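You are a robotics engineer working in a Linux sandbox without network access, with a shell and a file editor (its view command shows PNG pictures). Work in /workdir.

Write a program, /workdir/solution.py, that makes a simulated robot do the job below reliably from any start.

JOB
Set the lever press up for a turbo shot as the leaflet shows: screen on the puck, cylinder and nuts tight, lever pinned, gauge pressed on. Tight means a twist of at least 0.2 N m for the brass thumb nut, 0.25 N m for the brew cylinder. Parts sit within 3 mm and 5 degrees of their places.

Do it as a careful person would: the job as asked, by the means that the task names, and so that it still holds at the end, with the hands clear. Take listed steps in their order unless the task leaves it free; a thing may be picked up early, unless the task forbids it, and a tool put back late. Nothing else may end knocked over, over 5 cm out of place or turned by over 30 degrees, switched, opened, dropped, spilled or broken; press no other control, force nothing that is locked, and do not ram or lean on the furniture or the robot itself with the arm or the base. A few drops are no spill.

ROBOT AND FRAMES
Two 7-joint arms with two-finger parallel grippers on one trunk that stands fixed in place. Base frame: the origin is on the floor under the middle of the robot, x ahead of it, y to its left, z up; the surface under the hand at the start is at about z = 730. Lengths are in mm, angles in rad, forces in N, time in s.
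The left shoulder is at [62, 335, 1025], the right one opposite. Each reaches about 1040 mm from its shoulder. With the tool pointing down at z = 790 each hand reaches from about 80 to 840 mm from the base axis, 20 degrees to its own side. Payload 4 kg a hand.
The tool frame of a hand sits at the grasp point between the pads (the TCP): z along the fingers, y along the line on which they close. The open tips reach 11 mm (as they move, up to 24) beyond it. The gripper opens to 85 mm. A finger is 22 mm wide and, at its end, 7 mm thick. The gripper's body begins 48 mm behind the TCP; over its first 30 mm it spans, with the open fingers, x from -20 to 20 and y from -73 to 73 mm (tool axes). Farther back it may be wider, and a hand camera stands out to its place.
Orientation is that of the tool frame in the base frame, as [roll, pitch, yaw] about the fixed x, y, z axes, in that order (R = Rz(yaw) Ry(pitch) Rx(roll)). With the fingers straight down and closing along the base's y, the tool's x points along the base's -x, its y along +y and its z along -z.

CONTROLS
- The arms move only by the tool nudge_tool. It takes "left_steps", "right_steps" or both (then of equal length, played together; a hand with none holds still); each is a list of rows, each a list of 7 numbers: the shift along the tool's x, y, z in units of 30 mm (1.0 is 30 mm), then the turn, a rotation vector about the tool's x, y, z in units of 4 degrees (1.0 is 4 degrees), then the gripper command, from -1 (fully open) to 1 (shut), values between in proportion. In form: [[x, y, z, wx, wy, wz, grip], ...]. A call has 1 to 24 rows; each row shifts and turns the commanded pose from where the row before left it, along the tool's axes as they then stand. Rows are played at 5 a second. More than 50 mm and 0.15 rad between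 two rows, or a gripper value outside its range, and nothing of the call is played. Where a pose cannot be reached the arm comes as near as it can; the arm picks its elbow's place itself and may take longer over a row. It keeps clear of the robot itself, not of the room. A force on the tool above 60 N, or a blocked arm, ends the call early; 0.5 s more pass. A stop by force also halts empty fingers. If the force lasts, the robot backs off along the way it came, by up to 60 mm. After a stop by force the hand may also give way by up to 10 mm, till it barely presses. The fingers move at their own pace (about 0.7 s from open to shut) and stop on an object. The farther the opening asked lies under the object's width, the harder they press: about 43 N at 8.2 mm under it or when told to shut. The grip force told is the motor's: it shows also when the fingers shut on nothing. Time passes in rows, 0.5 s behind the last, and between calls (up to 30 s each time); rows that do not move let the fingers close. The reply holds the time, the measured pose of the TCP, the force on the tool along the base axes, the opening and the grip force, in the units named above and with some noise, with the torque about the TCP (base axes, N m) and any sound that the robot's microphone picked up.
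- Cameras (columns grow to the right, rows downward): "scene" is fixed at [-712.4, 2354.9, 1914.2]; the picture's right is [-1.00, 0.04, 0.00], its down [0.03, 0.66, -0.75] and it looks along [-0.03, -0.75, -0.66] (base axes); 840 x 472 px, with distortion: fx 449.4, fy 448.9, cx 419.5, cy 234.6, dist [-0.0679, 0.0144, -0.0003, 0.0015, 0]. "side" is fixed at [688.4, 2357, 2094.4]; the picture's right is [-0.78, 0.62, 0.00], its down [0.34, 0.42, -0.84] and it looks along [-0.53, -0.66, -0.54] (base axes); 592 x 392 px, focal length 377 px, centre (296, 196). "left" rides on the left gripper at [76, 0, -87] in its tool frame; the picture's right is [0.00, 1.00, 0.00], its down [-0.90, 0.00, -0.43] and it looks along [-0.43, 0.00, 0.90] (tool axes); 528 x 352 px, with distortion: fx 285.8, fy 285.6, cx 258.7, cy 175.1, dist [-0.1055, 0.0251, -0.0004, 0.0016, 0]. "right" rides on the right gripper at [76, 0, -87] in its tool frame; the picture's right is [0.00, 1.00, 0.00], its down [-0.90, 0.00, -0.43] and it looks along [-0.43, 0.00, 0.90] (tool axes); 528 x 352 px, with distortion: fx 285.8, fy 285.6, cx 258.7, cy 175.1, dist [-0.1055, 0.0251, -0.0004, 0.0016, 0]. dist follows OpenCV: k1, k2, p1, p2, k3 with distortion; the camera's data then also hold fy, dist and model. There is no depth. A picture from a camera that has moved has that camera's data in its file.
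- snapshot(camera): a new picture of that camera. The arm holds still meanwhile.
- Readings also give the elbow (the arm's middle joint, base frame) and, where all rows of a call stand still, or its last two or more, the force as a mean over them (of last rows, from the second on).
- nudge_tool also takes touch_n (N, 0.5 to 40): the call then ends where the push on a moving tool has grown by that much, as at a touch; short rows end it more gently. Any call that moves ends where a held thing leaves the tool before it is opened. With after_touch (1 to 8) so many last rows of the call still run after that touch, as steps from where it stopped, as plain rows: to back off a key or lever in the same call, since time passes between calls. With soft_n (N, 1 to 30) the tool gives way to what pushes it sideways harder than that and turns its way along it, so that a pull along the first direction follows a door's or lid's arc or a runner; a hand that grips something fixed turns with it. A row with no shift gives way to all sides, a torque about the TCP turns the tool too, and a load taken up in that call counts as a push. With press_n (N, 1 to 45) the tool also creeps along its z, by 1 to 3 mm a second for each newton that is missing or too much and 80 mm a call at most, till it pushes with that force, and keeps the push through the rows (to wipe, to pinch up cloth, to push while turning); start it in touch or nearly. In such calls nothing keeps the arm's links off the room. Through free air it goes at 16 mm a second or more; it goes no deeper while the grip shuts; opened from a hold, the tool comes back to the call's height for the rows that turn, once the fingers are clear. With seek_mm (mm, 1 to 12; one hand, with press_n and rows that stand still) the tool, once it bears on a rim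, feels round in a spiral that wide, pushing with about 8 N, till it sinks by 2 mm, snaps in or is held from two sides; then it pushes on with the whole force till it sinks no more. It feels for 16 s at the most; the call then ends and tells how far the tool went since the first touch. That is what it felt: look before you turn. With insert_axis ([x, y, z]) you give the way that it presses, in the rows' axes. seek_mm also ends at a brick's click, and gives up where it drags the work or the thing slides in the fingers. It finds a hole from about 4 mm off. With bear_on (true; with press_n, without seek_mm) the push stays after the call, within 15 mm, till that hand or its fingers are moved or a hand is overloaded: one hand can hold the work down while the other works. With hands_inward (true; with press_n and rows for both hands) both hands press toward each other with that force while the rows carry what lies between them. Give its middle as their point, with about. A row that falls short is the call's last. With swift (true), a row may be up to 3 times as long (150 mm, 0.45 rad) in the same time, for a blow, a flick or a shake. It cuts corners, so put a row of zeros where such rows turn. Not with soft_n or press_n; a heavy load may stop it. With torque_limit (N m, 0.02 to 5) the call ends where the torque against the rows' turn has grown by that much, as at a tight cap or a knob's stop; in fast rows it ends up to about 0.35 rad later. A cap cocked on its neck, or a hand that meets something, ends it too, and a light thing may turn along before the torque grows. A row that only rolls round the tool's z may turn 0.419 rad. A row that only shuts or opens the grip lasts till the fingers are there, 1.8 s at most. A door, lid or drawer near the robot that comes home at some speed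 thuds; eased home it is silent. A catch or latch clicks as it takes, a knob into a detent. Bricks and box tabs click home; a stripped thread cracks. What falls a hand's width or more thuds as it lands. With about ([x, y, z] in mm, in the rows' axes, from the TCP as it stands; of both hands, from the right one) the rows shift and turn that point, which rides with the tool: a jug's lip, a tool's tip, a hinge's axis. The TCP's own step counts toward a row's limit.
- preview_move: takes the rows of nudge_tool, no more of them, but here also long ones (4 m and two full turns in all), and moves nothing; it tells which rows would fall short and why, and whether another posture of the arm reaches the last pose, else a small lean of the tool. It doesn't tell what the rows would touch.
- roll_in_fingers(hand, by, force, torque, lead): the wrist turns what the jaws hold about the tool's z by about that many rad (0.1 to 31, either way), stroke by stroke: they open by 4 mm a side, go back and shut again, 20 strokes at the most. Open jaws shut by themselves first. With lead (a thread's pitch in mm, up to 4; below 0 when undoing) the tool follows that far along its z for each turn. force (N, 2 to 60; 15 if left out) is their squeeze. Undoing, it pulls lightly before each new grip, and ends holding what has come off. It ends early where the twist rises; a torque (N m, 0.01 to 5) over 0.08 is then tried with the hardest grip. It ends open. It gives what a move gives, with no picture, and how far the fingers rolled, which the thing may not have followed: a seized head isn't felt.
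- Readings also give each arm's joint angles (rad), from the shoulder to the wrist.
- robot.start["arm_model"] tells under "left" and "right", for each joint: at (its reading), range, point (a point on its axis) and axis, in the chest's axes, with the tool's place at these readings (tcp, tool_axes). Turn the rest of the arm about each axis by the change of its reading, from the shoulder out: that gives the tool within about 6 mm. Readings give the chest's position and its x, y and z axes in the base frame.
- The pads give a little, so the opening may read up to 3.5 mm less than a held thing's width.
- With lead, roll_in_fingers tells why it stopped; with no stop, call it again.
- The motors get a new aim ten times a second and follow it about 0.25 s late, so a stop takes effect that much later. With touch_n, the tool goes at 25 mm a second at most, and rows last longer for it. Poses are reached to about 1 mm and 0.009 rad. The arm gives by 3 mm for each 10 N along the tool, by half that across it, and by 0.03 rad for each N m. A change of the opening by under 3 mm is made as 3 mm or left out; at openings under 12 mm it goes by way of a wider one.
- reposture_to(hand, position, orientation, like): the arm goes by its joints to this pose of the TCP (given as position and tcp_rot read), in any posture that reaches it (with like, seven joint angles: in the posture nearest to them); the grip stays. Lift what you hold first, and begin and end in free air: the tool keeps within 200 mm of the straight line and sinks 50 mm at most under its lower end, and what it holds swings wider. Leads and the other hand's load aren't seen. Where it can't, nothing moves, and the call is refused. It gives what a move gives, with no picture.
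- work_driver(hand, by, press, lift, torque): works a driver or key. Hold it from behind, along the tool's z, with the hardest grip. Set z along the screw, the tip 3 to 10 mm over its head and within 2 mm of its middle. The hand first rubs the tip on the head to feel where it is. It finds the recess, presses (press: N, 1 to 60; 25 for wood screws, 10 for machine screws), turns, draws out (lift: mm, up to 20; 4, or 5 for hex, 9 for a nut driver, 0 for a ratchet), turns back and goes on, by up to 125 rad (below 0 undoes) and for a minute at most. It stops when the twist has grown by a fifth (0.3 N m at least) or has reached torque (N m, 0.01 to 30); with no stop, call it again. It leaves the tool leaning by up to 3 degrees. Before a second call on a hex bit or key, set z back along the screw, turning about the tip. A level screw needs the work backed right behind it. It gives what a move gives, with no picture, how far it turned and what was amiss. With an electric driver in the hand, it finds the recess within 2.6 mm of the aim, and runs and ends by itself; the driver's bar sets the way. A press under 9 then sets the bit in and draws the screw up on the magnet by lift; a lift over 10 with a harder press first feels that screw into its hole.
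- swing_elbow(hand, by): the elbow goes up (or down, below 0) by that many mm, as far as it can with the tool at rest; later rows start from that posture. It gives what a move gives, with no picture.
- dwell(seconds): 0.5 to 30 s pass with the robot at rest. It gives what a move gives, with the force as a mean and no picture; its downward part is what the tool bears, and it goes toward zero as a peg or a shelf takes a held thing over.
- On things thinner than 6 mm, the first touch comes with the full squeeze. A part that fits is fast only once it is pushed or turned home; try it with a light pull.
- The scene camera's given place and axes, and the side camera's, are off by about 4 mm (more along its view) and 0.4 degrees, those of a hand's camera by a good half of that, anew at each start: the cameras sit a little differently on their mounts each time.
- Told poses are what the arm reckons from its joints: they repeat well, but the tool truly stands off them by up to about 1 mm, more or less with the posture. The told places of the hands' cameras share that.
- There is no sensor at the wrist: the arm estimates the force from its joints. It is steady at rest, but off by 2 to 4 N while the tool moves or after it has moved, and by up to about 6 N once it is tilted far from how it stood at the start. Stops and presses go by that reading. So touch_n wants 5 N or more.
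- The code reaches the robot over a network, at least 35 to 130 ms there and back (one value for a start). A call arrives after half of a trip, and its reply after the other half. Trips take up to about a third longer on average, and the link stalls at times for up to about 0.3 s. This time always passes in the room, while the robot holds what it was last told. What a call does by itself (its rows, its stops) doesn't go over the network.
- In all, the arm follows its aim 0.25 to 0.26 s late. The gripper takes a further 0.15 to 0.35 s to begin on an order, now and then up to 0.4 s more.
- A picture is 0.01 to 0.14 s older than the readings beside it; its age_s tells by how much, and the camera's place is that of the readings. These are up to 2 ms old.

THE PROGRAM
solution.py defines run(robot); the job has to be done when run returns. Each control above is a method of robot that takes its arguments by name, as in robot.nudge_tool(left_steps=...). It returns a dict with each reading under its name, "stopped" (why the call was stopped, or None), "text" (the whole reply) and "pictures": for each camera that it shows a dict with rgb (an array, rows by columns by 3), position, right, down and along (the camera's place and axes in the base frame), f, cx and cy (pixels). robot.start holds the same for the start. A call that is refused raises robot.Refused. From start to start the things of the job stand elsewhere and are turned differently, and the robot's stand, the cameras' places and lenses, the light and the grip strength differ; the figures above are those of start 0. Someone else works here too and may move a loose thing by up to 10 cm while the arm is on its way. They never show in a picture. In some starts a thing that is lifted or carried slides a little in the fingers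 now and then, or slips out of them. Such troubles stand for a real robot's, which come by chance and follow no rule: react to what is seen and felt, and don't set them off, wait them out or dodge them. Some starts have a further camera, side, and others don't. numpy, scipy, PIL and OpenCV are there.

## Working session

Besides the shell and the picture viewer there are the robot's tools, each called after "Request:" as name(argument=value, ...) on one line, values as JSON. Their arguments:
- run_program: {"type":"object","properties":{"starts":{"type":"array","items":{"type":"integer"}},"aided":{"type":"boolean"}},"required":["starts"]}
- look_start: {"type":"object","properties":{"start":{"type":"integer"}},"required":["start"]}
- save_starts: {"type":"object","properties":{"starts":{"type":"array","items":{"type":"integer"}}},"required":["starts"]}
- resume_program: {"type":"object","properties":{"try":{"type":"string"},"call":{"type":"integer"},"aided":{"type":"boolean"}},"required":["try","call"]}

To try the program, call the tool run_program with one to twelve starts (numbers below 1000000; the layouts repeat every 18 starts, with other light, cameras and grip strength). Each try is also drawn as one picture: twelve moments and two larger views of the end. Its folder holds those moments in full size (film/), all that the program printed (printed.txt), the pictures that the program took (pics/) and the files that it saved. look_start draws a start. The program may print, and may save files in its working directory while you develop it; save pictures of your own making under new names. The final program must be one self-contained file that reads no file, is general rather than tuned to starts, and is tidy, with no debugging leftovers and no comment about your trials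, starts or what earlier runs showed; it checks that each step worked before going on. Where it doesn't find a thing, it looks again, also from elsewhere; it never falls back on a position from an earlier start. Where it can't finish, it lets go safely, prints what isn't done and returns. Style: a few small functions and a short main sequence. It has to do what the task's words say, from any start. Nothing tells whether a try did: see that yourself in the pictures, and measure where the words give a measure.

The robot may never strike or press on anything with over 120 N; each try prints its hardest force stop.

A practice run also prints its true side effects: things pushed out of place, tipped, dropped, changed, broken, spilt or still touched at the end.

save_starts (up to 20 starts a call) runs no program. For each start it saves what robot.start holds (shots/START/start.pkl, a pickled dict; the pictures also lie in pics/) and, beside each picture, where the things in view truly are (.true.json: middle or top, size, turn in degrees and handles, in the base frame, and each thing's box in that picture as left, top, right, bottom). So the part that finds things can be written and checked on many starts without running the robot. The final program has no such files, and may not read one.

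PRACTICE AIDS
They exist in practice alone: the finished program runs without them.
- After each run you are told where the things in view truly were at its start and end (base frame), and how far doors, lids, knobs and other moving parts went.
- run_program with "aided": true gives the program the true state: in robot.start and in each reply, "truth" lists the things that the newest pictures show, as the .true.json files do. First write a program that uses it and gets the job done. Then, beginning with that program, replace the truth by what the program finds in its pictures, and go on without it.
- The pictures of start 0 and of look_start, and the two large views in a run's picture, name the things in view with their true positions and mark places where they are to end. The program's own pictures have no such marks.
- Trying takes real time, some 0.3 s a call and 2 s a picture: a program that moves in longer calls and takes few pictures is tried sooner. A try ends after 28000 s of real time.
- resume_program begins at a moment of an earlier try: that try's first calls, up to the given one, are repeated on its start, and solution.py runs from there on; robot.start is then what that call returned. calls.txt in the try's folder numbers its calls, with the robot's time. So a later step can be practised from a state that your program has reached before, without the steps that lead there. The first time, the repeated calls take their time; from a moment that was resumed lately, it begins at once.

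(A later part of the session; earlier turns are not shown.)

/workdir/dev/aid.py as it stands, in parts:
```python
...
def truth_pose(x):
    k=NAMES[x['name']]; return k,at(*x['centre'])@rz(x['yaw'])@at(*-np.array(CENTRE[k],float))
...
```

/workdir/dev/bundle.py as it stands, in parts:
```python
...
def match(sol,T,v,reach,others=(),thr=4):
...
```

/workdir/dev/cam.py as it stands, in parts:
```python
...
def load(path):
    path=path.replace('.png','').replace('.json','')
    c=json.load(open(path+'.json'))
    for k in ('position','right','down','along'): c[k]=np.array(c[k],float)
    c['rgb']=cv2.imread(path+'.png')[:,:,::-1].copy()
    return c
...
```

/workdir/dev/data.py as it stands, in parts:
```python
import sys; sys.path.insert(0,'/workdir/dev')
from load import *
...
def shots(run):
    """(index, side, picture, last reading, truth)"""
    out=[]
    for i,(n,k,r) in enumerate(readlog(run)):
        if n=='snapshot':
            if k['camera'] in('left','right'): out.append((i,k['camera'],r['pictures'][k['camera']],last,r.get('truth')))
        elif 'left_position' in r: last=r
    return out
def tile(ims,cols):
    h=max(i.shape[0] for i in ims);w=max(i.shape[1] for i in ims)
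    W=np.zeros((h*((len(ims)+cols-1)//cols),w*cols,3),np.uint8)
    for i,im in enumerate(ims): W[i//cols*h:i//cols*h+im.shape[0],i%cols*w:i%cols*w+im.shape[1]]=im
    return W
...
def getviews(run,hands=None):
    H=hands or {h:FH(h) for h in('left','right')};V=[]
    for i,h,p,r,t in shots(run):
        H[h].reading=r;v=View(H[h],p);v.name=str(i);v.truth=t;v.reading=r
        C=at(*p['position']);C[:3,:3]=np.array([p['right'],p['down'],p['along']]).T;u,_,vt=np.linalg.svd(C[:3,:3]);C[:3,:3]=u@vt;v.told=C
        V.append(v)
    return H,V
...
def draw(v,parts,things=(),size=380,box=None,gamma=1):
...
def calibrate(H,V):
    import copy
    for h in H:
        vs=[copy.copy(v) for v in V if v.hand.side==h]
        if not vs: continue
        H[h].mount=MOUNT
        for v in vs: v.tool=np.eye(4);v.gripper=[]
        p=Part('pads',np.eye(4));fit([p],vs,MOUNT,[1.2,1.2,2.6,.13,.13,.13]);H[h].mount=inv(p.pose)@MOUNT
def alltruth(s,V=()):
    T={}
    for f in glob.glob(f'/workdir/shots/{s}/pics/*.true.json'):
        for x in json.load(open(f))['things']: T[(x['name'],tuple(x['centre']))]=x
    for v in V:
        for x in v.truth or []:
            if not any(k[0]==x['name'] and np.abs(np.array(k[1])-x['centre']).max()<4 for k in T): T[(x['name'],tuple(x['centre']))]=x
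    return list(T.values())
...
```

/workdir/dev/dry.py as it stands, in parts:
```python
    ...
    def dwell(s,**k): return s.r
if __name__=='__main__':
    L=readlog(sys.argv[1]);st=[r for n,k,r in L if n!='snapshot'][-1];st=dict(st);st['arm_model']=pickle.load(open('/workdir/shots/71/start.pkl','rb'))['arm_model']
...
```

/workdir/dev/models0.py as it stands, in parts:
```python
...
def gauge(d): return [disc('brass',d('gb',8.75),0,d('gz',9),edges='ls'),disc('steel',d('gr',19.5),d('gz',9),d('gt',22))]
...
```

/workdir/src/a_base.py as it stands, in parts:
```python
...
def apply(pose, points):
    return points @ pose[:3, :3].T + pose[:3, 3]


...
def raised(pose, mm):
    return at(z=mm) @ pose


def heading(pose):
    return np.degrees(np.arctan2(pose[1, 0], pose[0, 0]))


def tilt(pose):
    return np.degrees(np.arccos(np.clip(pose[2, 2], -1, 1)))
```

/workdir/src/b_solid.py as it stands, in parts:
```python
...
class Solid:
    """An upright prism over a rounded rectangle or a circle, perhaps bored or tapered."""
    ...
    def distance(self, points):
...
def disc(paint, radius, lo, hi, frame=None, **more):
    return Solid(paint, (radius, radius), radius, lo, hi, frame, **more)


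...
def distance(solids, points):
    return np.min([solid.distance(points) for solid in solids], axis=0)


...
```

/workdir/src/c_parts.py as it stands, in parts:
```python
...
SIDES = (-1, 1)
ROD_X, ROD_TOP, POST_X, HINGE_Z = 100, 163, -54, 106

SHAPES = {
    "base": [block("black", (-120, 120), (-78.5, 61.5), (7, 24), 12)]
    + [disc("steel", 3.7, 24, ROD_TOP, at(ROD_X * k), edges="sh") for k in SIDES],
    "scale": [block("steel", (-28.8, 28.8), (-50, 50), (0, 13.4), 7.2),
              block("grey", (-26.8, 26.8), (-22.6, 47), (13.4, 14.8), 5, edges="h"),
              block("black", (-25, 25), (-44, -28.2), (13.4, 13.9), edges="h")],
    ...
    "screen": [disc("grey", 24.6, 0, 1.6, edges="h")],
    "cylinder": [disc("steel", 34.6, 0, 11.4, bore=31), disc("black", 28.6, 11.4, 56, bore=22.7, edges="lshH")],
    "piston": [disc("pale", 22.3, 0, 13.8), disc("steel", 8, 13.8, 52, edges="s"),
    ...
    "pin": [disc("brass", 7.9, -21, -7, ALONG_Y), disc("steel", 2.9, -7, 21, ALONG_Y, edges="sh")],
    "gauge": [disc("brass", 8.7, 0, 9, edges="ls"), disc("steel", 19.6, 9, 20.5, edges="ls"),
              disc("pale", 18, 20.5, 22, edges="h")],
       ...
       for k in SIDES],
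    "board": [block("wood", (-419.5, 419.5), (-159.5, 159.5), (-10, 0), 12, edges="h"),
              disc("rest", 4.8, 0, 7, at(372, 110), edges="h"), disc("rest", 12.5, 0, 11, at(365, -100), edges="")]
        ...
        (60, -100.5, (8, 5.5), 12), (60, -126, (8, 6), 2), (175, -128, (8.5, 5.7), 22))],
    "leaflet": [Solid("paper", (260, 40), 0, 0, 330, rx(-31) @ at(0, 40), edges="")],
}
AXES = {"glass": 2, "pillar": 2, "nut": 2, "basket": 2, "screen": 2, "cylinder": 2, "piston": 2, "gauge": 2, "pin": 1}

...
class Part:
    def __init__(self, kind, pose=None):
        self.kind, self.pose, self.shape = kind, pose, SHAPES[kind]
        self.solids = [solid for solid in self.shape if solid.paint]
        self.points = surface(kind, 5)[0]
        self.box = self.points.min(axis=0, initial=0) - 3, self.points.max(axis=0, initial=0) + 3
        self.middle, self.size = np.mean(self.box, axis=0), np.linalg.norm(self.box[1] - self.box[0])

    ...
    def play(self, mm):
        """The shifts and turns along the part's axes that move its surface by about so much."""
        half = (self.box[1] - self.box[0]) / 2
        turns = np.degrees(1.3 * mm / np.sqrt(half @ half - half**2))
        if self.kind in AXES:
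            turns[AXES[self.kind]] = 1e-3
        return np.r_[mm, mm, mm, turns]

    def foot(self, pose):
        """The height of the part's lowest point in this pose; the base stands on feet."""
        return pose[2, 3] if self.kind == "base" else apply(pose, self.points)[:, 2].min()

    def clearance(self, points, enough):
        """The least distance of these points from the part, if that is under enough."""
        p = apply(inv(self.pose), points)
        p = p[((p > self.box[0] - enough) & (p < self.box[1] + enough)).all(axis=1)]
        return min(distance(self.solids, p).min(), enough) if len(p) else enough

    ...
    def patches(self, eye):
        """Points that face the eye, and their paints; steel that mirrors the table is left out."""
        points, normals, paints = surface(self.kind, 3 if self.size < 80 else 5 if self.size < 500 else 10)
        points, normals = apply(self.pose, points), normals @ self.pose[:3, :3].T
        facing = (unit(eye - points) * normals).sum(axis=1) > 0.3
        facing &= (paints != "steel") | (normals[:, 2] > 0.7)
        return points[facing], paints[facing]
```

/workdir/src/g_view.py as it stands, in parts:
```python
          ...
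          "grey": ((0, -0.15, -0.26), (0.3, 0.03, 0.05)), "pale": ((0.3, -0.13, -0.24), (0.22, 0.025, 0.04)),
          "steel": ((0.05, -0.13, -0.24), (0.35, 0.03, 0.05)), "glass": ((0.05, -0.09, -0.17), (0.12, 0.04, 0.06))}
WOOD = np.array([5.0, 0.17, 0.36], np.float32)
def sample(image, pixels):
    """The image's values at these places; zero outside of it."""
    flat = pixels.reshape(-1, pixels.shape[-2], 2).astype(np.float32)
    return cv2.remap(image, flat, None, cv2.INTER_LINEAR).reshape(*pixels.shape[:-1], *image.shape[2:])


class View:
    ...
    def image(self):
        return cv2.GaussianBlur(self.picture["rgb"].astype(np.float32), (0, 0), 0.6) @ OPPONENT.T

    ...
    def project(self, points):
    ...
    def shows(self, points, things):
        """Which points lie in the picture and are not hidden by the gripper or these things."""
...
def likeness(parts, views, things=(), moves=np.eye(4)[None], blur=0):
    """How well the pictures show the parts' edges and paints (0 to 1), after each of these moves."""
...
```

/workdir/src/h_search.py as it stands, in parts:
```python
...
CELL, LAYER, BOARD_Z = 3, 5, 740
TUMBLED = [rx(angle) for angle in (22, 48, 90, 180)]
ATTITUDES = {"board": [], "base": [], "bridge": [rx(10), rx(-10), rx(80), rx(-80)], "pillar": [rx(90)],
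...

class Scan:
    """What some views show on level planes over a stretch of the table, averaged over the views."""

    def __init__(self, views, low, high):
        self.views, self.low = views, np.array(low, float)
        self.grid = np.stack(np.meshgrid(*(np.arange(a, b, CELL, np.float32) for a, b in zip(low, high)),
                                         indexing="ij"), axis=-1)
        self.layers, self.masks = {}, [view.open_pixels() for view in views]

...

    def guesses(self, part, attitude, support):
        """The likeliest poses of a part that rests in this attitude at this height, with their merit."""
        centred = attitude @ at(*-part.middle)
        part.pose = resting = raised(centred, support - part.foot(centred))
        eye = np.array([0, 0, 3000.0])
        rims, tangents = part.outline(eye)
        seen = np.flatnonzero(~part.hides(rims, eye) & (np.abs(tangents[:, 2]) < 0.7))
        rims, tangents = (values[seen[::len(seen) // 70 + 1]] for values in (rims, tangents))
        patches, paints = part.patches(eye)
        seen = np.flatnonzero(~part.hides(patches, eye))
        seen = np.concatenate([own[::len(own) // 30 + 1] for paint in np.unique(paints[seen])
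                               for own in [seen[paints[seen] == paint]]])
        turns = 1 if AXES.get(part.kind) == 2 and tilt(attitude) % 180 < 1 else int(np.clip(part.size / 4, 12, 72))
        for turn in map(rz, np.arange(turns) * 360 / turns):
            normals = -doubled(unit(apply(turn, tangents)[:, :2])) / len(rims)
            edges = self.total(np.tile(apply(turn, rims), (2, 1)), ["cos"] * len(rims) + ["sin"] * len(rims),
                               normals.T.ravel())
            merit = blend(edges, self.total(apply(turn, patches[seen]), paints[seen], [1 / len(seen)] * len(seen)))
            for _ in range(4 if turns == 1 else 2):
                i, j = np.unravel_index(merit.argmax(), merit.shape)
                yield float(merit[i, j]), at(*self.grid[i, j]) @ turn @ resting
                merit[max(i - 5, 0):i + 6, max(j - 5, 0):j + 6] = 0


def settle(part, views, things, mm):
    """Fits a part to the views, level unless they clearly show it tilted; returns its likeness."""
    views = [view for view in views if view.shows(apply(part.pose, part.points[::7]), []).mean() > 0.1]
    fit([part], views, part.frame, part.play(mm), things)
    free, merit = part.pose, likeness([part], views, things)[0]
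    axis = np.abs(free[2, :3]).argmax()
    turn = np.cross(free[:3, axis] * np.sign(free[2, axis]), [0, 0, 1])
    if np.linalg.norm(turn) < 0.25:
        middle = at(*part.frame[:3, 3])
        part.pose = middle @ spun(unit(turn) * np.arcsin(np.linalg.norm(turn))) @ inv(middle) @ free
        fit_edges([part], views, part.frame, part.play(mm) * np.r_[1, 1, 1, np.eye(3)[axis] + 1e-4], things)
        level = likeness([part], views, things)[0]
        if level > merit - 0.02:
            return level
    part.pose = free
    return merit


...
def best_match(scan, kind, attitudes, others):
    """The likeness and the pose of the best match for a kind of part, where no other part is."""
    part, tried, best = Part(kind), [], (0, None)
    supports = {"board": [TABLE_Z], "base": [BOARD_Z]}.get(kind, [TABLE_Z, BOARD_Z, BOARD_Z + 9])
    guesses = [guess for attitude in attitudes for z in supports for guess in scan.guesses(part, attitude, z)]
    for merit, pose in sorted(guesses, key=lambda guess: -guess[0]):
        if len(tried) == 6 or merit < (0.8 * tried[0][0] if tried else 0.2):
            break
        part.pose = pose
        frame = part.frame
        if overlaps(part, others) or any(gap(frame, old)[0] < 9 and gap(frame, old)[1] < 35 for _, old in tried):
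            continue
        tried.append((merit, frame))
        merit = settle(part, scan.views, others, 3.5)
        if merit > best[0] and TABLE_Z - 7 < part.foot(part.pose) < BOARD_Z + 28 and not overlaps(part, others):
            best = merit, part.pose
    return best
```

View /workdir/v/a.png

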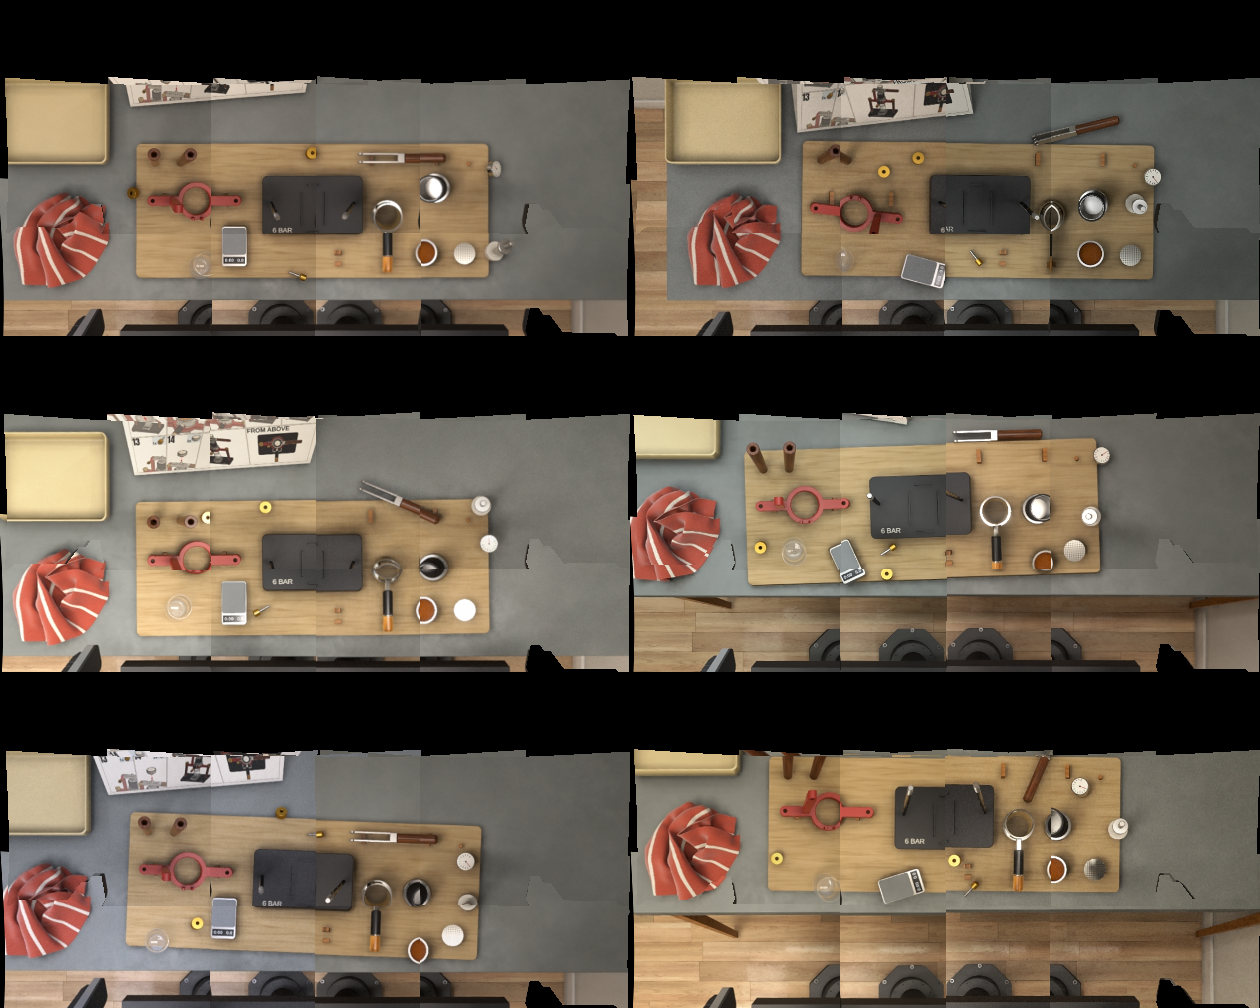

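```bash
cd /workdir; python3 - <<'E'
s=open('/workdir/src/c_parts.py').read()
s=s.replace('(-10, 0), 12, edges="h")','(-30, 0), 12, edges="h")')
a=s.index('    "leaflet"');b=s.index('}\nAXES')
s=s[:a]+'''    "leaflet": [Solid("pale", (216, 1), 0, 0, 90, rx(-31), edges="ls"),
                Solid("unseen", (222, 25), 0, 0, 320, rx(-31) @ at(0, 26), edges="")],
'''+s[b:]
s=s.replace('''        """The height of the part's lowest point in this pose; the base stands on feet."""
        return pose[2, 3] if self.kind == "base" else''','''        """The height at which the part stands in this pose."""
        return pose[2, 3] if self.kind in FIXTURES else''')
s=s.replace('AXES = {','FIXTURES = ("board", "leaflet", "base")\nAXES = {')
s=s.replace('''(paints != "steel") | (normals[:, 2] > 0.7)''','''(paints != "unseen") & ((paints != "steel") | (normals[:, 2] > 0.7))''')
s=s.replace("return np.r_[mm, mm, mm, turns]","return np.r_[mm * np.where(half > 4 * np.median(half), 3, 1), turns]")
s=s.replace('disc("brass", 8.7, 0, 9, edges="ls")','disc("brass", 8.7, 0, 9, bore=5.6, edges="ls")')
open('/workdir/src/c_parts.py','w').write(s)

s=open('/workdir/src/h_search.py').read()
a=s.index('TUMBLED =');b=s.index('class Scan')
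s=s[:a]+'''FALLEN = {"bridge": [rx(75), rx(-75)], "scale": [rx(180)], "lever": [rx(90)], "pin": [rx(90)], "screen": [],
          "portafilter": [ry(90), ry(-90), ry(180)], "piston": [rx(98)], "pillar": [rx(90)], "nut": [rx(90)]}
LEANING = {"bridge": [rx(10), rx(-10)], "scale": [rx(10), rx(-10), ry(18), ry(-18)], "pin": [rx(-15), rx(15)],
           "lever": [rx(25), rx(-25)], "portafilter": [rx(8), rx(-8)], "gauge": [rx(22), rx(48)], "nut": [rx(30)]}
SURE = collections.defaultdict(lambda: 0.58, portafilter=0.47, pin=0.42, glass=0.45, leaflet=0.4, board=0.5)


'''+s[b:]
s=s.replace('''    def guesses(self, part, attitude, support):''','''    def free(self, parts):
        """Which cells have none of these loose parts over them."""
        free = np.ones(self.grid.shape[:2], np.uint8)
        for part in parts:
            if part.kind not in FIXTURES:
                cells = np.rint((apply(part.pose, part.points)[:, :2] - self.low) / CELL).astype(int)
                free[tuple(cells[((cells >= 0) & (cells < free.shape)).all(axis=1)].T)] = 0
        return cv2.erode(free, np.ones((3, 3)))

    def guesses(self, part, attitude, support, free):''')
s=s.replace("            for _ in range(4 if turns == 1 else 2):","            merit *= free\n            for _ in range(4 if turns == 1 else 2):")
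s=s.replace("part.points)[:, 2].min()","part.points)[:, 2].min()")
s=s[:s.index('def settle')]+'''def on_uneven_ground(part, things):
    """Whether the board's edge, a rest or another thing lies under the part, so that it may lean."""
    flat = apply(part.pose, part.points) * [1, 1, 0]
    for thing in things:
        if thing.kind == "board" and np.ptp(np.sign(thing.solids[0].distance(
                apply(inv(thing.pose), flat + [0, 0, BOARD_Z - 5])) - [[-3], [3]])):
            return True
        if thing.clearance(flat + [0, 0, BOARD_Z + 7], 4) < 2.5:
            return True
    return False


def lies_at_rest(part, things):
    """Whether the part neither floats nor sinks into something."""
    points = apply(part.pose, part.points)
    room = min([points[:, 2].min() - TABLE_Z] + [thing.clearance(points, 6) for thing in things])
    return part.kind in FIXTURES or -6 < room < 4.5


def settle(part, views, things, mm, leaning=False):
    """Fits a loose part to the views, level unless they clearly show it leaning; returns its likeness."""
    views = [view for view in views if view.shows(apply(part.pose, part.points[::7]), []).mean() > 0.1]
    start, middle, best = part.pose, at(*part.frame[:3, 3]), (0, part.pose)
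    if not leaning:
        up = np.abs(part.pose[2, :3])
        spread = part.play(mm) * np.r_[np.where(up > 0.8, 2 / mm, 1), np.where(up > 0.8, 1, 1e-4)]
        fit([part], views, part.frame, spread, things)
        if lies_at_rest(part, things):
            best = likeness([part], views, things)[0], part.pose
    if part.kind not in FIXTURES and on_uneven_ground(part, things):
        part.pose = start if leaning else part.pose
        fit([part], views, part.frame, part.play(min(mm, 3.5)), things)
        merit = likeness([part], views, things)[0]
        if merit > best[0] + 0.02 and lies_at_rest(part, things):
            best = merit, part.pose
    part.pose = best[1]
    return best[0]


def best_match(scan, kind, attitudes, things, leaning=False):
    """The likeness and the pose of the best match for a kind of part, where no other thing is."""
    part, tried, best, free = Part(kind), [], (0, None), scan.free(things)
    supports = {"leaflet": [TABLE_Z], "board": [BOARD_Z], "base": [BOARD_Z]}.get(kind, [TABLE_Z, BOARD_Z, BOARD_Z + 10])
    guesses = [guess for attitude in attitudes for z in supports for guess in scan.guesses(part, attitude, z, free)]
    for merit, pose in sorted(guesses, key=lambda guess: -guess[0]):
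        if len(tried) == 6 or merit < max(0.2, 0.8 * tried[0][0] if best[0] else 0):
            break
        part.pose = pose
        frame = part.frame
        if any(gap(frame, old)[0] < 8 and gap(frame, old)[1] < 35 for _, old in tried):
            continue
        if on_uneven_ground(part, things) if leaning else lies_at_rest(part, things) or on_uneven_ground(part, things):
            tried.append((merit, frame))
            best = max(best, (settle(part, scan.views, things, 3.5, leaning), part.pose), key=lambda pair: pair[0])
    return best


def find(scan, parts, things):
    """Gives poses to those of the parts that the scan shows: first the plain cases, then the others."""
    for thorough in (False, True):
        for part in parts:
            if part.pose is None:
                known = [thing for thing in things if thing.pose is not None]
                matches = [best_match(scan, part.kind, [at()], known)]
                if thorough and matches[0][0] < SURE[part.kind] and part.kind not in FIXTURES:
                    matches += [best_match(scan, part.kind, FALLEN.get(part.kind, [rx(90), rx(180)]), known),
                                best_match(scan, part.kind, LEANING.get(part.kind, [rx(20)]), known, True)]
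                merit, pose = max(matches, key=lambda match: match[0])
                part.merit=[round(m[0],2) for m in matches]
                if merit > SURE[part.kind] * (0.8 if thorough or part.kind in FIXTURES else 1):
                    part.pose = pose
'''
s=s.replace("start, middle, best = part.pose, at(*part.frame[:3, 3]), (0, part.pose)","start, best = part.pose, (0, part.pose)")
open('/workdir/src/h_search.py','w').write(s)
E
cat > dev/t_search.py <<'E'
import sys; sys.path.insert(0,'/workdir/dev')
from close import *
cv2.setNumThreads(1)
def report(P,A):
    line=''
    for p in P:
        k=p.kind;line+=' %s %s'%(k[:4],'/'.join('%d'%(100*m) for m in getattr(p,'merit',[])))
        if p.pose is None: line+=' NONE';continue
        T=[x for x in A if NAMES.get(x['name'])==k]
        if T:
            c=apply(p.pose,np.array(CENTRE[k],float))
            x=min(T,key=lambda x:np.linalg.norm(x['centre']-c));e=c-x['centre']-[1,0,-1];dy=(heading(p.pose)-x['yaw']+180)%360-180 if k not in AXES else 0
            tl=tilt(p.pose);tt=x['tilt']
            if k in('lever','nut','pillar'): tl,tt=min(tl,180-tl),min(tt,180-tt)
            if np.abs(e).max()>3 or abs(dy)>3 or (abs(tl-tt)>4 and k!='pin'): line+=' !!%s yaw%.0f tilt %.0f/%.0f'%(e.round(),dy,tl,tt)
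        elif k in('board','leaflet'): line+=' (%d %d %d)'%(*p.pose[:2,3],heading(p.pose))
    return line
if __name__=='__main__':
  for s in map(int,sys.argv[1:]):
    H,V=getviews(SURVEYS[s]);calibrate(H,V);A=[x for x in alltruth(s,V) if x['name'] in NAMES];shots.cache_clear()
    sc=Scan(V,(170,-640),(880,640));t=time.time()
    P=[Part(k) for k in 'board leaflet base bridge cylinder basket scale portafilter lever pillar pillar screen piston gauge nut nut pin glass'.split()]
    find(sc,P,P)
    print(s,'%.0fs'%(time.time()-t),report(P,A),flush=True);pickle.dump([(p.kind,p.pose) for p in P],open(f'/tmp/found{s}.pkl','wb'))
E
cat > dev/par.sh <<'E'
#!/bin/bash
# par.sh script args... : splits the args over two processes
export OPENBLAS_NUM_THREADS=1; ulimit -v 1900000; s=$1; shift; a=("$@"); n=$(( (${#a[@]}+1)/2 ))
timeout 570 python3 $s "${a[@]:0:$n}" > /tmp/o1 2>&1 &
timeout 570 python3 $s "${a[@]:$n}" > /tmp/o2 2>&1; wait; cat /tmp/o1 /tmp/o2
E
chmod +x dev/par.sh; dev/par.sh dev/t_search.py 0 1 2 3 4 5 6 7 8 9 10 11 12 13 14 15 16 71
```

```text
0 25s  boar 64 (373 102 -90) leaf 73 (615 318 -84) base 75 brid 72 cyli 65 bask 72 scal 67 port 56 leve 60 pill 75 pill 75 scre 67 pist 59 gaug 64 nut 78 nut 77 pin 42 glas 55 !![0. 0. 2.] yaw0 tilt 5/0
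1 41s  boar 62 (450 6 -90) leaf 44 (281 -202 90) base 76 brid 68 cyli 66 bask 71 scal 74 port 52 leve 71 !![ 0.  1. -2.] yaw-1 tilt 9/0 pill 69 pill 69 scre 72 pist 40/27/56 gaug 51/41/52 nut 69 nut 47/38/60 pin 44 glas 50 !![-1.  1. -4.] yaw0 tilt 0/0
2 56s  boar 61 !![ 0.  0. -2.] yaw180 tilt 0/0 leaf 65 (605 -194 -88) base 75 brid 39/26/55 !![ 6.  0. -2.] yaw180 tilt 8/0 cyli 64 bask 63 scal 71 port 49 leve 65 !![ 3. -5. -8.] yaw-0 tilt 7/0 pill 77 pill 77 scre 49/0/60 !![ 2.  0. -9.] yaw0 tilt 20/0 pist 39/56/38 gaug 64 nut 69 nut 69 pin 44 glas 49 !![ 0.  1. -4.] yaw0 tilt 0/0
3 35s  boar 64 leaf 76 (665 144 -83) base 72 brid 64 cyli 65 bask 76 scal 64 port 54 leve 62 pill 78 pill 78 scre 68 pist 61 gaug 63 nut 73 nut 73 pin 46 glas 43/38/47 !![-2.  4. -4.] yaw0 tilt 7/0
4 86s  boar 61 leaf 62 (643 190 -81) base 75 brid 57/27/68 cyli 59 bask 63 !![-2. -1. -3.] yaw0 tilt 0/0 scal 74 port 46/40/45 leve 37/41/56 pill 63 pill 67 scre 63 !![ 0.  0. -3.] yaw0 tilt 5/0 pist 31/19/51 gaug 68 nut 64 !![1. 1. 1.] yaw0 tilt 9/0 nut 54/30/65 pin 41/0/48 glas 56
5 27s  boar 64 leaf 56 (656 -38 -89) base 73 brid 64 cyli 64 bask 74 scal 75 port 51 leve 59 !![ 1.  0. -0.] yaw-1 tilt 15/0 pill 78 pill 77 scre 68 pist 67 gaug 66 nut 71 nut 60 pin 46 glas 50
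6 27s  boar 61 (431 -1 -87) leaf 62 (699 228 -96) base 72 brid 66 cyli 61 bask 75 scal 70 port 51 leve 67 !![ 0.  1. -3.] yaw-0 tilt 7/0 pill 66 pill 66 scre 68 pist 61 gaug 66 nut 70 nut 63 pin 50 glas 44/39/47
7 33s  boar 63 (497 7 -90) leaf 55 (657 -242 -90) base 73 brid 64 cyli 64 bask 74 scal 71 port 53 leve 67 !![ 2.  2. -2.] yaw-1 tilt 16/0 pill 74 pill 74 scre 71 pist 34/62/0 gaug 70 nut 69 nut 69 pin 44 glas 46
8 28s  boar 63 (400 6 -89) leaf 67 (636 192 -85) base 75 brid 69 cyli 66 bask 76 scal 72 port 49 leve 65 pill 65 pill 69 scre 69 pist 66 gaug 68 nut 68 nut 68 pin 46 glas 49
9 44s  boar 62 (534 57 92) leaf 55 (338 397 -90) base 69 brid 69 !![ 1.  2. -6.] yaw-0 tilt 0/0 cyli 63 bask 65 scal 0/45/0 NONE port 54 leve 61 !![-1.  2.  1.] yaw0 tilt 13/22 pill 74 pill 74 scre 62 !![99. 83. -3.] yaw0 tilt 10/0 pist 65 gaug 66 nut 66 nut 65 pin 40/28/0 glas 26/28/0 NONE
10 32s  boar 59 leaf 65 (673 274 -87) base 72 brid 68 cyli 62 bask 67 scal 72 port 51 leve 70 !![-1.  1. -1.] yaw-1 tilt 8/0 pill 67 pill 67 scre 64 !![-2.  1. -1.] yaw0 tilt 5/0 pist 59 gaug 64 nut 71 nut 50/46/53 !![-1.  0. -4.] yaw0 tilt 7/0 pin 48 glas 48 !![-1. -0. -4.] yaw0 tilt 0/0
11 31s  boar 59 leaf 73 (696 262 -98) base 74 brid 68 cyli 63 bask 73 scal 73 port 50 leve 64 !![1. 1. 0.] yaw-0 tilt 8/0 pill 68 pill 68 scre 68 pist 61 gaug 64 nut 72 nut 72 pin 48 glas 45/42/49 !![1. 1. 0.] yaw0 tilt 5/0
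12 40s  boar 60 (441 29 -92) leaf 62 (674 280 -85) base 75 brid 64 cyli 67 bask 71 scal 70 port 50 leve 69 !![-0.  2. -0.] yaw-0 tilt 6/0 pill 71 pill 71 scre 70 pist 62 gaug 68 nut 68 nut 49/48/63 pin 46 glas 49
13 33s  boar 63 (400 105 -89) leaf 71 (660 318 -93) base 73 brid 69 cyli 63 bask 68 scal 72 port 52 leve 62 pill 75 !![-1.  2. -4.] yaw0 tilt 0/0 pill 75 !![-1.  2. -4.] yaw0 tilt 0/0 scre 68 pist 57 gaug 69 nut 65 nut 62 pin 45 glas 51 !![-1.  1. -3.] yaw0 tilt 0/0
14 48s  boar 66 (508 -90 -91) leaf 60 (671 -114 -91) base 76 brid 68 cyli 65 bask 76 scal 75 port 53 leve 42/0/39 NONE pill 77 pill 76 scre 67 pist 62 gaug 62 nut 72 nut 63 !![ 1.  2. -5.] yaw0 tilt 5/30 pin 31/0/3 NONE glas 42/37/26
15 63s  boar 55 !![-0. -0.  1.] yaw-180 tilt 0/0 leaf 65 (239 -249 -89) base 69 brid 52/24/31 !![-1. -2. -4.] yaw1 tilt 0/0 cyli 62 bask 75 scal 67 port 34/32/0 NONE leve 60 !![ 2. -2. -7.] yaw0 tilt 0/0 pill 78 pill 75 scre 42/0/0 NONE pist 63 gaug 64 nut 71 nut 71 pin 42/0/43 !![266. 252.  -2.] yaw0 tilt 9/0 glas 43/37/45 !![-3. -2. -1.] yaw0 tilt 5/0
16 56s  boar 56 (589 3 -90) leaf 49 (387 277 -89) base 76 brid 64 !![ 1.  7. -6.] yaw0 tilt 0/0 cyli 65 bask 65 scal 0/0/0 NONE port 53 leve 27/3/0 NONE pill 0/60/51 !![ -26. -525.  -43.] yaw0 tilt 90/0 pill 0/28/51 !![15.  1.  1.] yaw0 tilt 21/0 scre 65 !![101.  79.  -0.] yaw0 tilt 0/0 pist 62 gaug 61 nut 56/3/0 nut 3/3/0 NONE pin 45 glas 3/0/0 NONE
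71 33s  boar 61 (401 -92 -91) leaf 65 (667 127 -75) base 73 brid 66 cyli 64 bask 69 scal 65 port 51 leve 70 !![ 1. -2. -6.] yaw-0 tilt 0/0 pill 71 pill 71 scre 65 !![98. 86.  0.] yaw0 tilt 10/0 pist 62 gaug 62 nut 66 nut 68 pin 47 glas 49
```

```bash
cd /workdir; python3 - <<'E'
s=open('/workdir/src/c_parts.py').read()
s=s.replace('disc("steel", 34.6, 0, 11.4, bore=31)','disc("steel", 34.6, 0, 11.4)').replace('Solid("pale", (216','Solid("paper", (216')
open('/workdir/src/c_parts.py','w').write(s)
s=open('/workdir/src/g_view.py').read()
s=s.replace('''(0.12, 0.04, 0.06))}''','''(0.12, 0.04, 0.06)),
          "paper": ((0.3, -0.11, -0.2), (0.12, 0.03, 0.05))}''')
open('/workdir/src/g_view.py','w').write(s)
s=open('/workdir/src/h_search.py').read()
a=s.index('def lies_at_rest');b=s.index('def settle')
s=s[:a]+'''def has_room(part, things):
    """Whether no other thing is in the part's place; the board and the leaflet also face the robot."""
    points = apply(part.pose, part.points[::len(part.points) // 80 + 1])
    if part.kind in ("board", "leaflet"):
        return part.pose[0, 1] > 0.7 and all(thing.clearance(part.pose[None, :3, 3], 15) == 15 for thing in things)
    return not any((distance(thing.solids, apply(inv(thing.pose), points)) < 1).mean() > 0.15 for thing in things
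                   if thing.kind != "board" and gap(part.frame, thing.frame)[0] < (part.size + thing.size) / 2)


def lies_at_rest(part, things):
    """Whether the part neither floats nor sinks into something."""
    points = apply(part.pose, part.points)
    room = min([points[:, 2].min() - TABLE_Z] + [thing.clearance(points, 6) for thing in things])
    return (part.kind in FIXTURES or -6.5 < room < 4.5) and has_room(part, things)


'''+s[b:]
s=s.replace("        if any(gap(frame, old)[0] < 8 and gap(frame, old)[1] < 35 for _, old in tried):","        if any(gap(frame, old)[0] < 8 and gap(frame, old)[1] < 35 for _, old in tried) or not has_room(part, things):")
s=s.replace("        if merit > best[0] + 0.02 and lies_at_rest(part, things):","        leans = np.linalg.norm(part.pose[2, :3] - best[1][2, :3]) * part.size > 9\n        if (leaning or not best[0] or leans and merit > best[0] + 0.02) and lies_at_rest(part, things):")
open('/workdir/src/h_search.py','w').write(s)
s=open('dev/t_search.py').read()
s=s.replace("board leaflet base","board base").replace("pin glass'","pin glass leaflet'").replace("            x=min(T,key=lambda x:np.linalg.norm(x['centre']-c));","            x=min(T,key=lambda x:np.linalg.norm(x['centre']-c));A.remove(x);")
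open('dev/t_search.py','w').write(s)
E
dev/par.sh dev/t_search.py 0 1 2 3 4 5 6 7 8 9 10 11 12 13 14 15 71
```

```text
0 24s  boar 64 (373 102 -90) base 75 brid 72 cyli 67 bask 72 scal 67 port 56 leve 60 pill 75 pill 74 scre 67 pist 59 gaug 64 nut 78 nut 77 pin 42 glas 55 !![0. 0. 2.] yaw0 tilt 5/0 leaf 69 (615 318 -84)
1 40s  boar 62 (450 6 -90) base 76 brid 68 cyli 65 bask 71 scal 74 port 52 leve 71 !![ 0.  1. -2.] yaw-1 tilt 9/0 pill 69 pill 60 scre 72 pist 41/33/56 gaug 40/31/52 nut 69 nut 47/38/60 pin 44 glas 50 !![-1.  1. -4.] yaw0 tilt 0/0 leaf 74 (719 236 -85)
2 38s  boar 60 base 75 brid 68 cyli 64 bask 63 scal 71 port 49 leve 66 !![ 2.  1. -1.] yaw-0 tilt 7/0 pill 77 pill 66 scre 69 pist 36/56/38 gaug 63 nut 69 nut 65 pin 44 glas 49 !![ 0.  1. -4.] yaw0 tilt 0/0 leaf 56 (685 162 -90)
3 32s  boar 64 base 72 brid 64 cyli 66 bask 76 scal 64 port 54 leve 62 pill 78 pill 67 scre 68 pist 61 gaug 63 nut 73 nut 69 pin 46 glas 43/38/47 !![-2.  4. -4.] yaw0 tilt 7/0 leaf 69 (664 142 -83)
4 84s  boar 61 base 75 brid 57/27/68 cyli 61 !![-1. -0. -3.] yaw0 tilt 0/0 bask 63 !![-2. -1. -3.] yaw0 tilt 0/0 scal 74 port 46/40/45 leve 36/41/56 pill 63 pill 69 scre 62 pist 31/33/51 gaug 65 nut 64 !![1. 1. 1.] yaw0 tilt 9/0 nut 52/40/65 pin 25/0/48 glas 54 leaf 55 (643 179 -81)
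5 26s  boar 64 base 73 brid 64 cyli 64 bask 74 scal 75 port 51 leve 59 !![ 1.  0. -0.] yaw-1 tilt 15/0 pill 78 pill 72 scre 68 pist 67 gaug 66 nut 71 nut 63 pin 46 glas 50 leaf 42 (741 39 -97)
6 28s  boar 61 (431 -1 -87) base 72 brid 66 cyli 61 bask 75 scal 70 port 51 leve 67 !![ 0.  1. -3.] yaw-0 tilt 7/0 pill 66 pill 3/34/46 NONE scre 68 pist 61 gaug 66 nut 70 nut 63 pin 50 glas 44/39/47 leaf 70 (700 255 -96)
7 31s  boar 63 (497 7 -90) base 73 brid 64 cyli 67 bask 74 scal 70 port 53 leve 67 !![ 2.  2. -2.] yaw-1 tilt 16/0 pill 74 pill 66 scre 70 pist 35/62/28 gaug 70 nut 69 nut 69 pin 44 glas 46 leaf 27 NONE
8 28s  boar 63 (400 6 -89) base 75 brid 69 cyli 68 bask 76 scal 72 port 48 leve 65 pill 65 pill 69 scre 69 pist 66 gaug 68 nut 68 nut 54/0/0 pin 46 glas 49 leaf 71 (634 215 -85)
9 31s  boar 56 (533 57 -88) base 69 brid 67 cyli 63 bask 65 scal 69 port 53 leve 67 !![1. 2. 1.] yaw-1 tilt 27/22 pill 75 pill 71 scre 67 pist 65 gaug 62 !![ 1. -0. -0.] yaw0 tilt 0/5 nut 67 nut 66 pin 43 glas 26/28/31 NONE leaf 33 (338 419 -90)
10 30s  boar 59 base 72 brid 68 cyli 63 bask 67 scal 72 port 50 leve 70 !![-1.  1. -1.] yaw-1 tilt 8/0 pill 67 pill 59 scre 63 pist 59 gaug 64 nut 71 nut 70 pin 48 glas 48 !![-1. -0. -4.] yaw0 tilt 0/0 leaf 54 (677 264 -88)
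11 31s  boar 59 base 74 brid 68 cyli 63 bask 73 scal 73 port 50 leve 64 !![1. 1. 0.] yaw-0 tilt 8/0 pill 68 pill 61 scre 68 pist 61 gaug 64 nut 72 nut 52/45/66 pin 48 glas 45/42/49 !![1. 1. 0.] yaw0 tilt 5/0 leaf 66 (696 250 -98)
12 35s  boar 60 (441 29 -92) base 75 brid 64 cyli 68 bask 71 scal 70 port 49 leve 69 !![-0.  2. -0.] yaw-0 tilt 6/0 pill 71 pill 61 scre 70 pist 62 gaug 68 nut 68 nut 49/48/63 pin 46 glas 47 leaf 69 (679 288 -85)
13 31s  boar 63 (400 105 -89) base 73 brid 69 cyli 63 bask 68 scal 72 port 52 leve 61 pill 75 !![-1.  2. -4.] yaw0 tilt 0/0 pill 72 scre 68 pist 57 gaug 69 nut 65 nut 62 pin 43 glas 51 !![-1.  1. -3.] yaw0 tilt 0/0 leaf 66 (660 318 -93)
14 44s  boar 66 (508 -90 -91) base 76 brid 68 cyli 65 bask 76 scal 75 port 53 leve 41/36/37 NONE pill 77 pill 76 scre 67 pist 62 gaug 62 nut 72 nut 61 !![ 1.  2. -5.] yaw0 tilt 0/30 pin 49 glas 42/37/26 leaf 65 (717 95 -91)
15 33s  boar 55 base 68 brid 62 cyli 64 bask 77 scal 67 port 50 leve 63 !![ 2. -1. -5.] yaw-0 tilt 9/0 pill 78 pill 69 scre 66 pist 61 gaug 64 nut 71 nut 70 pin 41/28/28 glas 43/34/37 leaf 61 (721 150 -96)
71 29s  boar 61 (401 -92 -91) base 73 brid 66 cyli 66 bask 69 scal 64 port 51 leve 70 !![ 1. -2. -6.] yaw-0 tilt 0/0 pill 71 pill 70 !![-1.  3. -6.] yaw0 tilt 0/0 scre 62 pist 62 gaug 60 !![ 1. -0. -0.] yaw0 tilt 0/5 nut 66 nut 63 pin 47 glas 49 leaf 68 (678 84 -75)
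```

```bash
cd /workdir; cat > /tmp/t.py <<'E'
import sys; sys.path.insert(0,'/workdir/dev')
from close import *
ims=[]
for s,k,i in ((6,'pillar',1),(9,'glass',0),(14,'lever',0),(14,'nut',1)):
    H,V=getviews(SURVEYS[s]);calibrate(H,V);A=[x for x in alltruth(s,V) if NAMES.get(x['name'])==k];print(A)
    for x in A[i:i+1] if k!='nut' else [x for x in A if x['tilt']>5]:
        p=Part(*truth_pose(x));vs=sorted(V,key=lambda v:-v.shows(apply(p.pose,p.points),[]).mean())[:3]
        print([(v.name,v.shows(apply(p.pose,p.points),[]).mean().round(2),likeness([p],[v])) for v in vs])
        for v in vs:
            u=v.project(np.array([x['centre']]))[0];r=max(40,p.size*.5);ims.append(draw(v,[p],size=260,box=(*(u-r),*(u+r))))
cv2.imwrite('v/a.png',tile(ims,6))
E
ulimit -v 3000000; timeout 200 python3 /tmp/t.py
```

```text
[{'name': 'walnut pillar', 'centre': [530.0, 377.0, 795.0], 'size': [21.0, 21.0, 110.0], 'yaw': -88.0, 'tilt': 0, 'foot_top_z': [740.0, 850.0], 'box': [431, 97, 508, 138]}, {'name': 'walnut pillar', 'centre': [532.0, 315.0, 795.0], 'size': [21.0, 21.0, 110.0], 'yaw': -88.0, 'tilt': 0, 'foot_top_z': [740.0, 850.0], 'box': [387, 97, 452, 140]}]
[('6', np.float64(1.0), array([0.19])), ('8', np.float64(1.0), array([0.51])), ('4', np.float64(0.0), array([0.03]))]
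[{'name': 'shot glass', 'centre': [448.0, 363.0, 771.0], 'size': [54.0, 54.0, 62.0], 'yaw': 149.0, 'tilt': 0, 'foot_top_z': [740.0, 802.0], 'box': [360, 97, 407, 141]}]
[('6', np.float64(1.0), array([0.48])), ('8', np.float64(1.0), array([0.38])), ('10', np.float64(1.0), array([0.4]))]
[{'name': 'press lever', 'centre': [695.0, -373.0, 747.0], 'size': [211.0, 22.0, 22.0], 'yaw': 176.0, 'tilt': 6, 'foot_top_z': [725.0, 769.0], 'box': [-15, 188, 32, 272]}]
[('17', np.float64(0.78), array([0.48])), ('15', np.float64(0.74), array([0.69])), ('4', np.float64(0.0), array([0.03]))]
[{'name': 'brass thumb nut', 'centre': [557.0, 336.0, 743.0], 'size': [27.0, 27.0, 14.0], 'yaw': 143.0, 'tilt': 30, 'foot_top_z': [727.0, 759.0], 'box': [375, 161, 393, 179]}, {'name': 'brass thumb nut', 'centre': [630.0, 42.0, 747.0], 'size': [27.0, 27.0, 14.0], 'yaw': -30.0, 'tilt': 0, 'foot_top_z': [740.0, 754.0], 'box': [201, 201, 218, 218]}]
[('6', np.float64(1.0), array([0.41])), ('8', np.float64(1.0), array([0.4])), ('4', np.float64(0.0), array([0.03]))]
```

View /workdir/v/a.png

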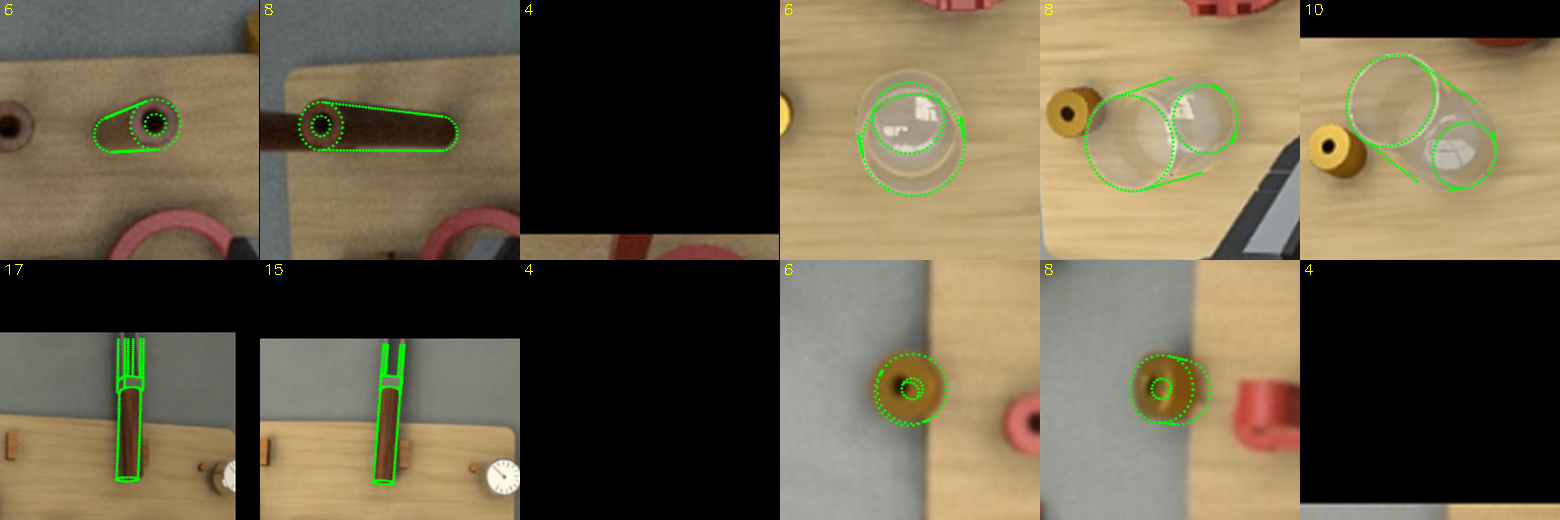

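```bash
cd /workdir; python3 - <<'E'
s=open('src/h_search.py').read()
a=s.index('def settle');b=s.index('def best_match')
s=s[:a]+'''def settle(part, views, things, mm, leaning=False):
    """Fits a loose part to the views, level unless they clearly show it leaning; returns its likeness."""
    views = [view for view in views if view.shows(apply(part.pose, part.points[::7]), []).mean() > 0.1]
    start, best = part.pose, (0, part.pose)
    uneven = part.kind not in FIXTURES and on_uneven_ground(part, things)
    if not leaning:
        up = np.abs(part.pose[2, :3]) > 0.8
        spread = part.play(mm) * np.r_[np.where(up, (2 if uneven else 0.6) / mm, 1), np.where(up, 1, 1e-4)]
        fit([part], views, part.frame, spread, things)
        merit = likeness([part], views, things)[0]
        part.pose = raised(part.pose, 0 if uneven else start[2, 3] - part.pose[2, 3])
        best = (merit, part.pose) if lies_at_rest(part, things) else best
    if uneven:
        fit([part], views, part.frame, part.play(min(mm, 3.5)), things)
        merit = likeness([part], views, things)[0]
        leans = np.linalg.norm(part.pose[2, :3] - best[1][2, :3]) * part.size > 9 or part.kind == "nut"
        if (leaning or not best[0] or leans and merit > best[0] + 0.025) and lies_at_rest(part, things):
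            best = merit, part.pose
    part.pose = best[1]
    return best[0]


def read_needle(gauge, views):
    """Turns the gauge's pose about its axis so that the red needle is where the leaflet has it."""
    angles = np.arange(0, 360, 2)
    rays = np.array([apply(gauge.pose @ rz(angle), np.c_[4:12, np.zeros(8), np.full(8, 22)]) for angle in angles])
    redness = sum(sample(view.image[..., 1].copy(), view.project(rays)).sum(axis=1)
                  for view in views if view.shows(rays[:, -1], []).all())
    gauge.pose = gauge.pose @ rz(angles[np.argmax(redness)] - NEEDLE)


'''+s[b:]
s=s.replace("range(4 if turns == 1 else 2)","range(8 if turns == 1 else 2)")
s=s.replace("                part.merit=[round(m[0],2) for m in matches]\n","")
s=s.replace('''                    part.pose = pose
''','''                    part.pose = pose
                    if part.kind == "gauge":
                        read_needle(part, scan.views)
''')
s=s.replace('"lever": [rx(25), rx(-25)]','"lever": [rx(25), rx(-25), ry(6), ry(-6)]').replace("BOARD_Z + 10]","BOARD_Z + 9]")
open('src/h_search.py','w').write(s)
s=open('src/c_parts.py').read()
s=s.replace("ROD_X, ROD_TOP, POST_X, HINGE_Z = 100, 163, -54, 106","ROD_X, ROD_TOP, POST_X, HINGE_Z, NEEDLE = 100, 163, -54, 106, 220")
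s=s.replace('''        self.kind, self.pose, self.shape = kind, pose, SHAPES[kind]
''','''        self.kind, self.pose, self.shape = kind, pose, SHAPES[kind]
        self.seat = self.last_seen = None
''')
s=s.replace('''    def foot(self''','''    def lose(self):
        self.last_seen, self.pose, self.seat = self.frame[:2, 3], None, None

    def foot(self''')
open('src/c_parts.py','w').write(s)
E
cat > /tmp/t.py <<'E'
import sys; sys.path.insert(0,'/workdir/dev')
from close import *
for s in (0,3,4,5,6,7,8,11,13,15):
    H,V=getviews(SURVEYS[s]);calibrate(H,V);x=[x for x in alltruth(s,V) if NAMES.get(x['name'])=='gauge'][0]
    p=Part(*truth_pose(x));fit([p],V,p.frame,p.play(2)*[1,1,1,.01,.01,1]);read_needle(p,V);print(s,(heading(p.pose)-x['yaw']+180)%360-180)
    if s==9 or 1: pass
H,V=getviews(SURVEYS[9]);calibrate(H,V);P=[Part(k,T) for k,T in pickle.load(open('/tmp/found9.pkl','rb')) if T is not None and k!='leaflet']
sc=Scan(V,(170,-640),(880,640));p=Part('glass')
for z in(730,740): print([(round(m,2),T[:2,3]) for m,T in sc.guesses(p,at(),z,sc.free(P))])
print(best_match(sc,'glass',[at()],P))
E
ulimit -v 3000000; timeout 200 python3 /tmp/t.py
```

```text
0 3.067441411985783e-09
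3 5.368860911403317e-11
4 -2.0000000002072795
5 1.999999997126963
6 2.0000000000881073
7 -1.0959411156363785e-10
8 1.4833261730018421e-08
11 -3.9815972741052974e-10
13 3.9999999999653824
15 -7.190976702986518e-10
[(0.37, array([449., 365.])), (0.24, array([350., 563.])), (0.24, array([ 257., -616.])), (0.23, array([683., 563.])), (0.23, array([398., 572.])), (0.2, array([536., 497.])), (0.2, array([434., 548.])), (0.2, array([371., 596.]))]
[(0.46, array([449., 365.])), (0.24, array([395., 563.])), (0.23, array([347., 557.])), (0.23, array([ 257., -610.])), (0.23, array([680., 557.])), (0.22, array([452., 440.])), (0.21, array([530., 491.])), (0.21, array([431., 542.]))]
(np.float64(0.4462022200132291), array([[  1.  ,   0.  ,   0.  , 450.25],
       [ -0.  ,   1.  ,  -0.  , 362.74],
       [ -0.  ,   0.  ,   1.  , 740.  ],
       [  0.  ,   0.  ,   0.  ,   1.  ]]))
```

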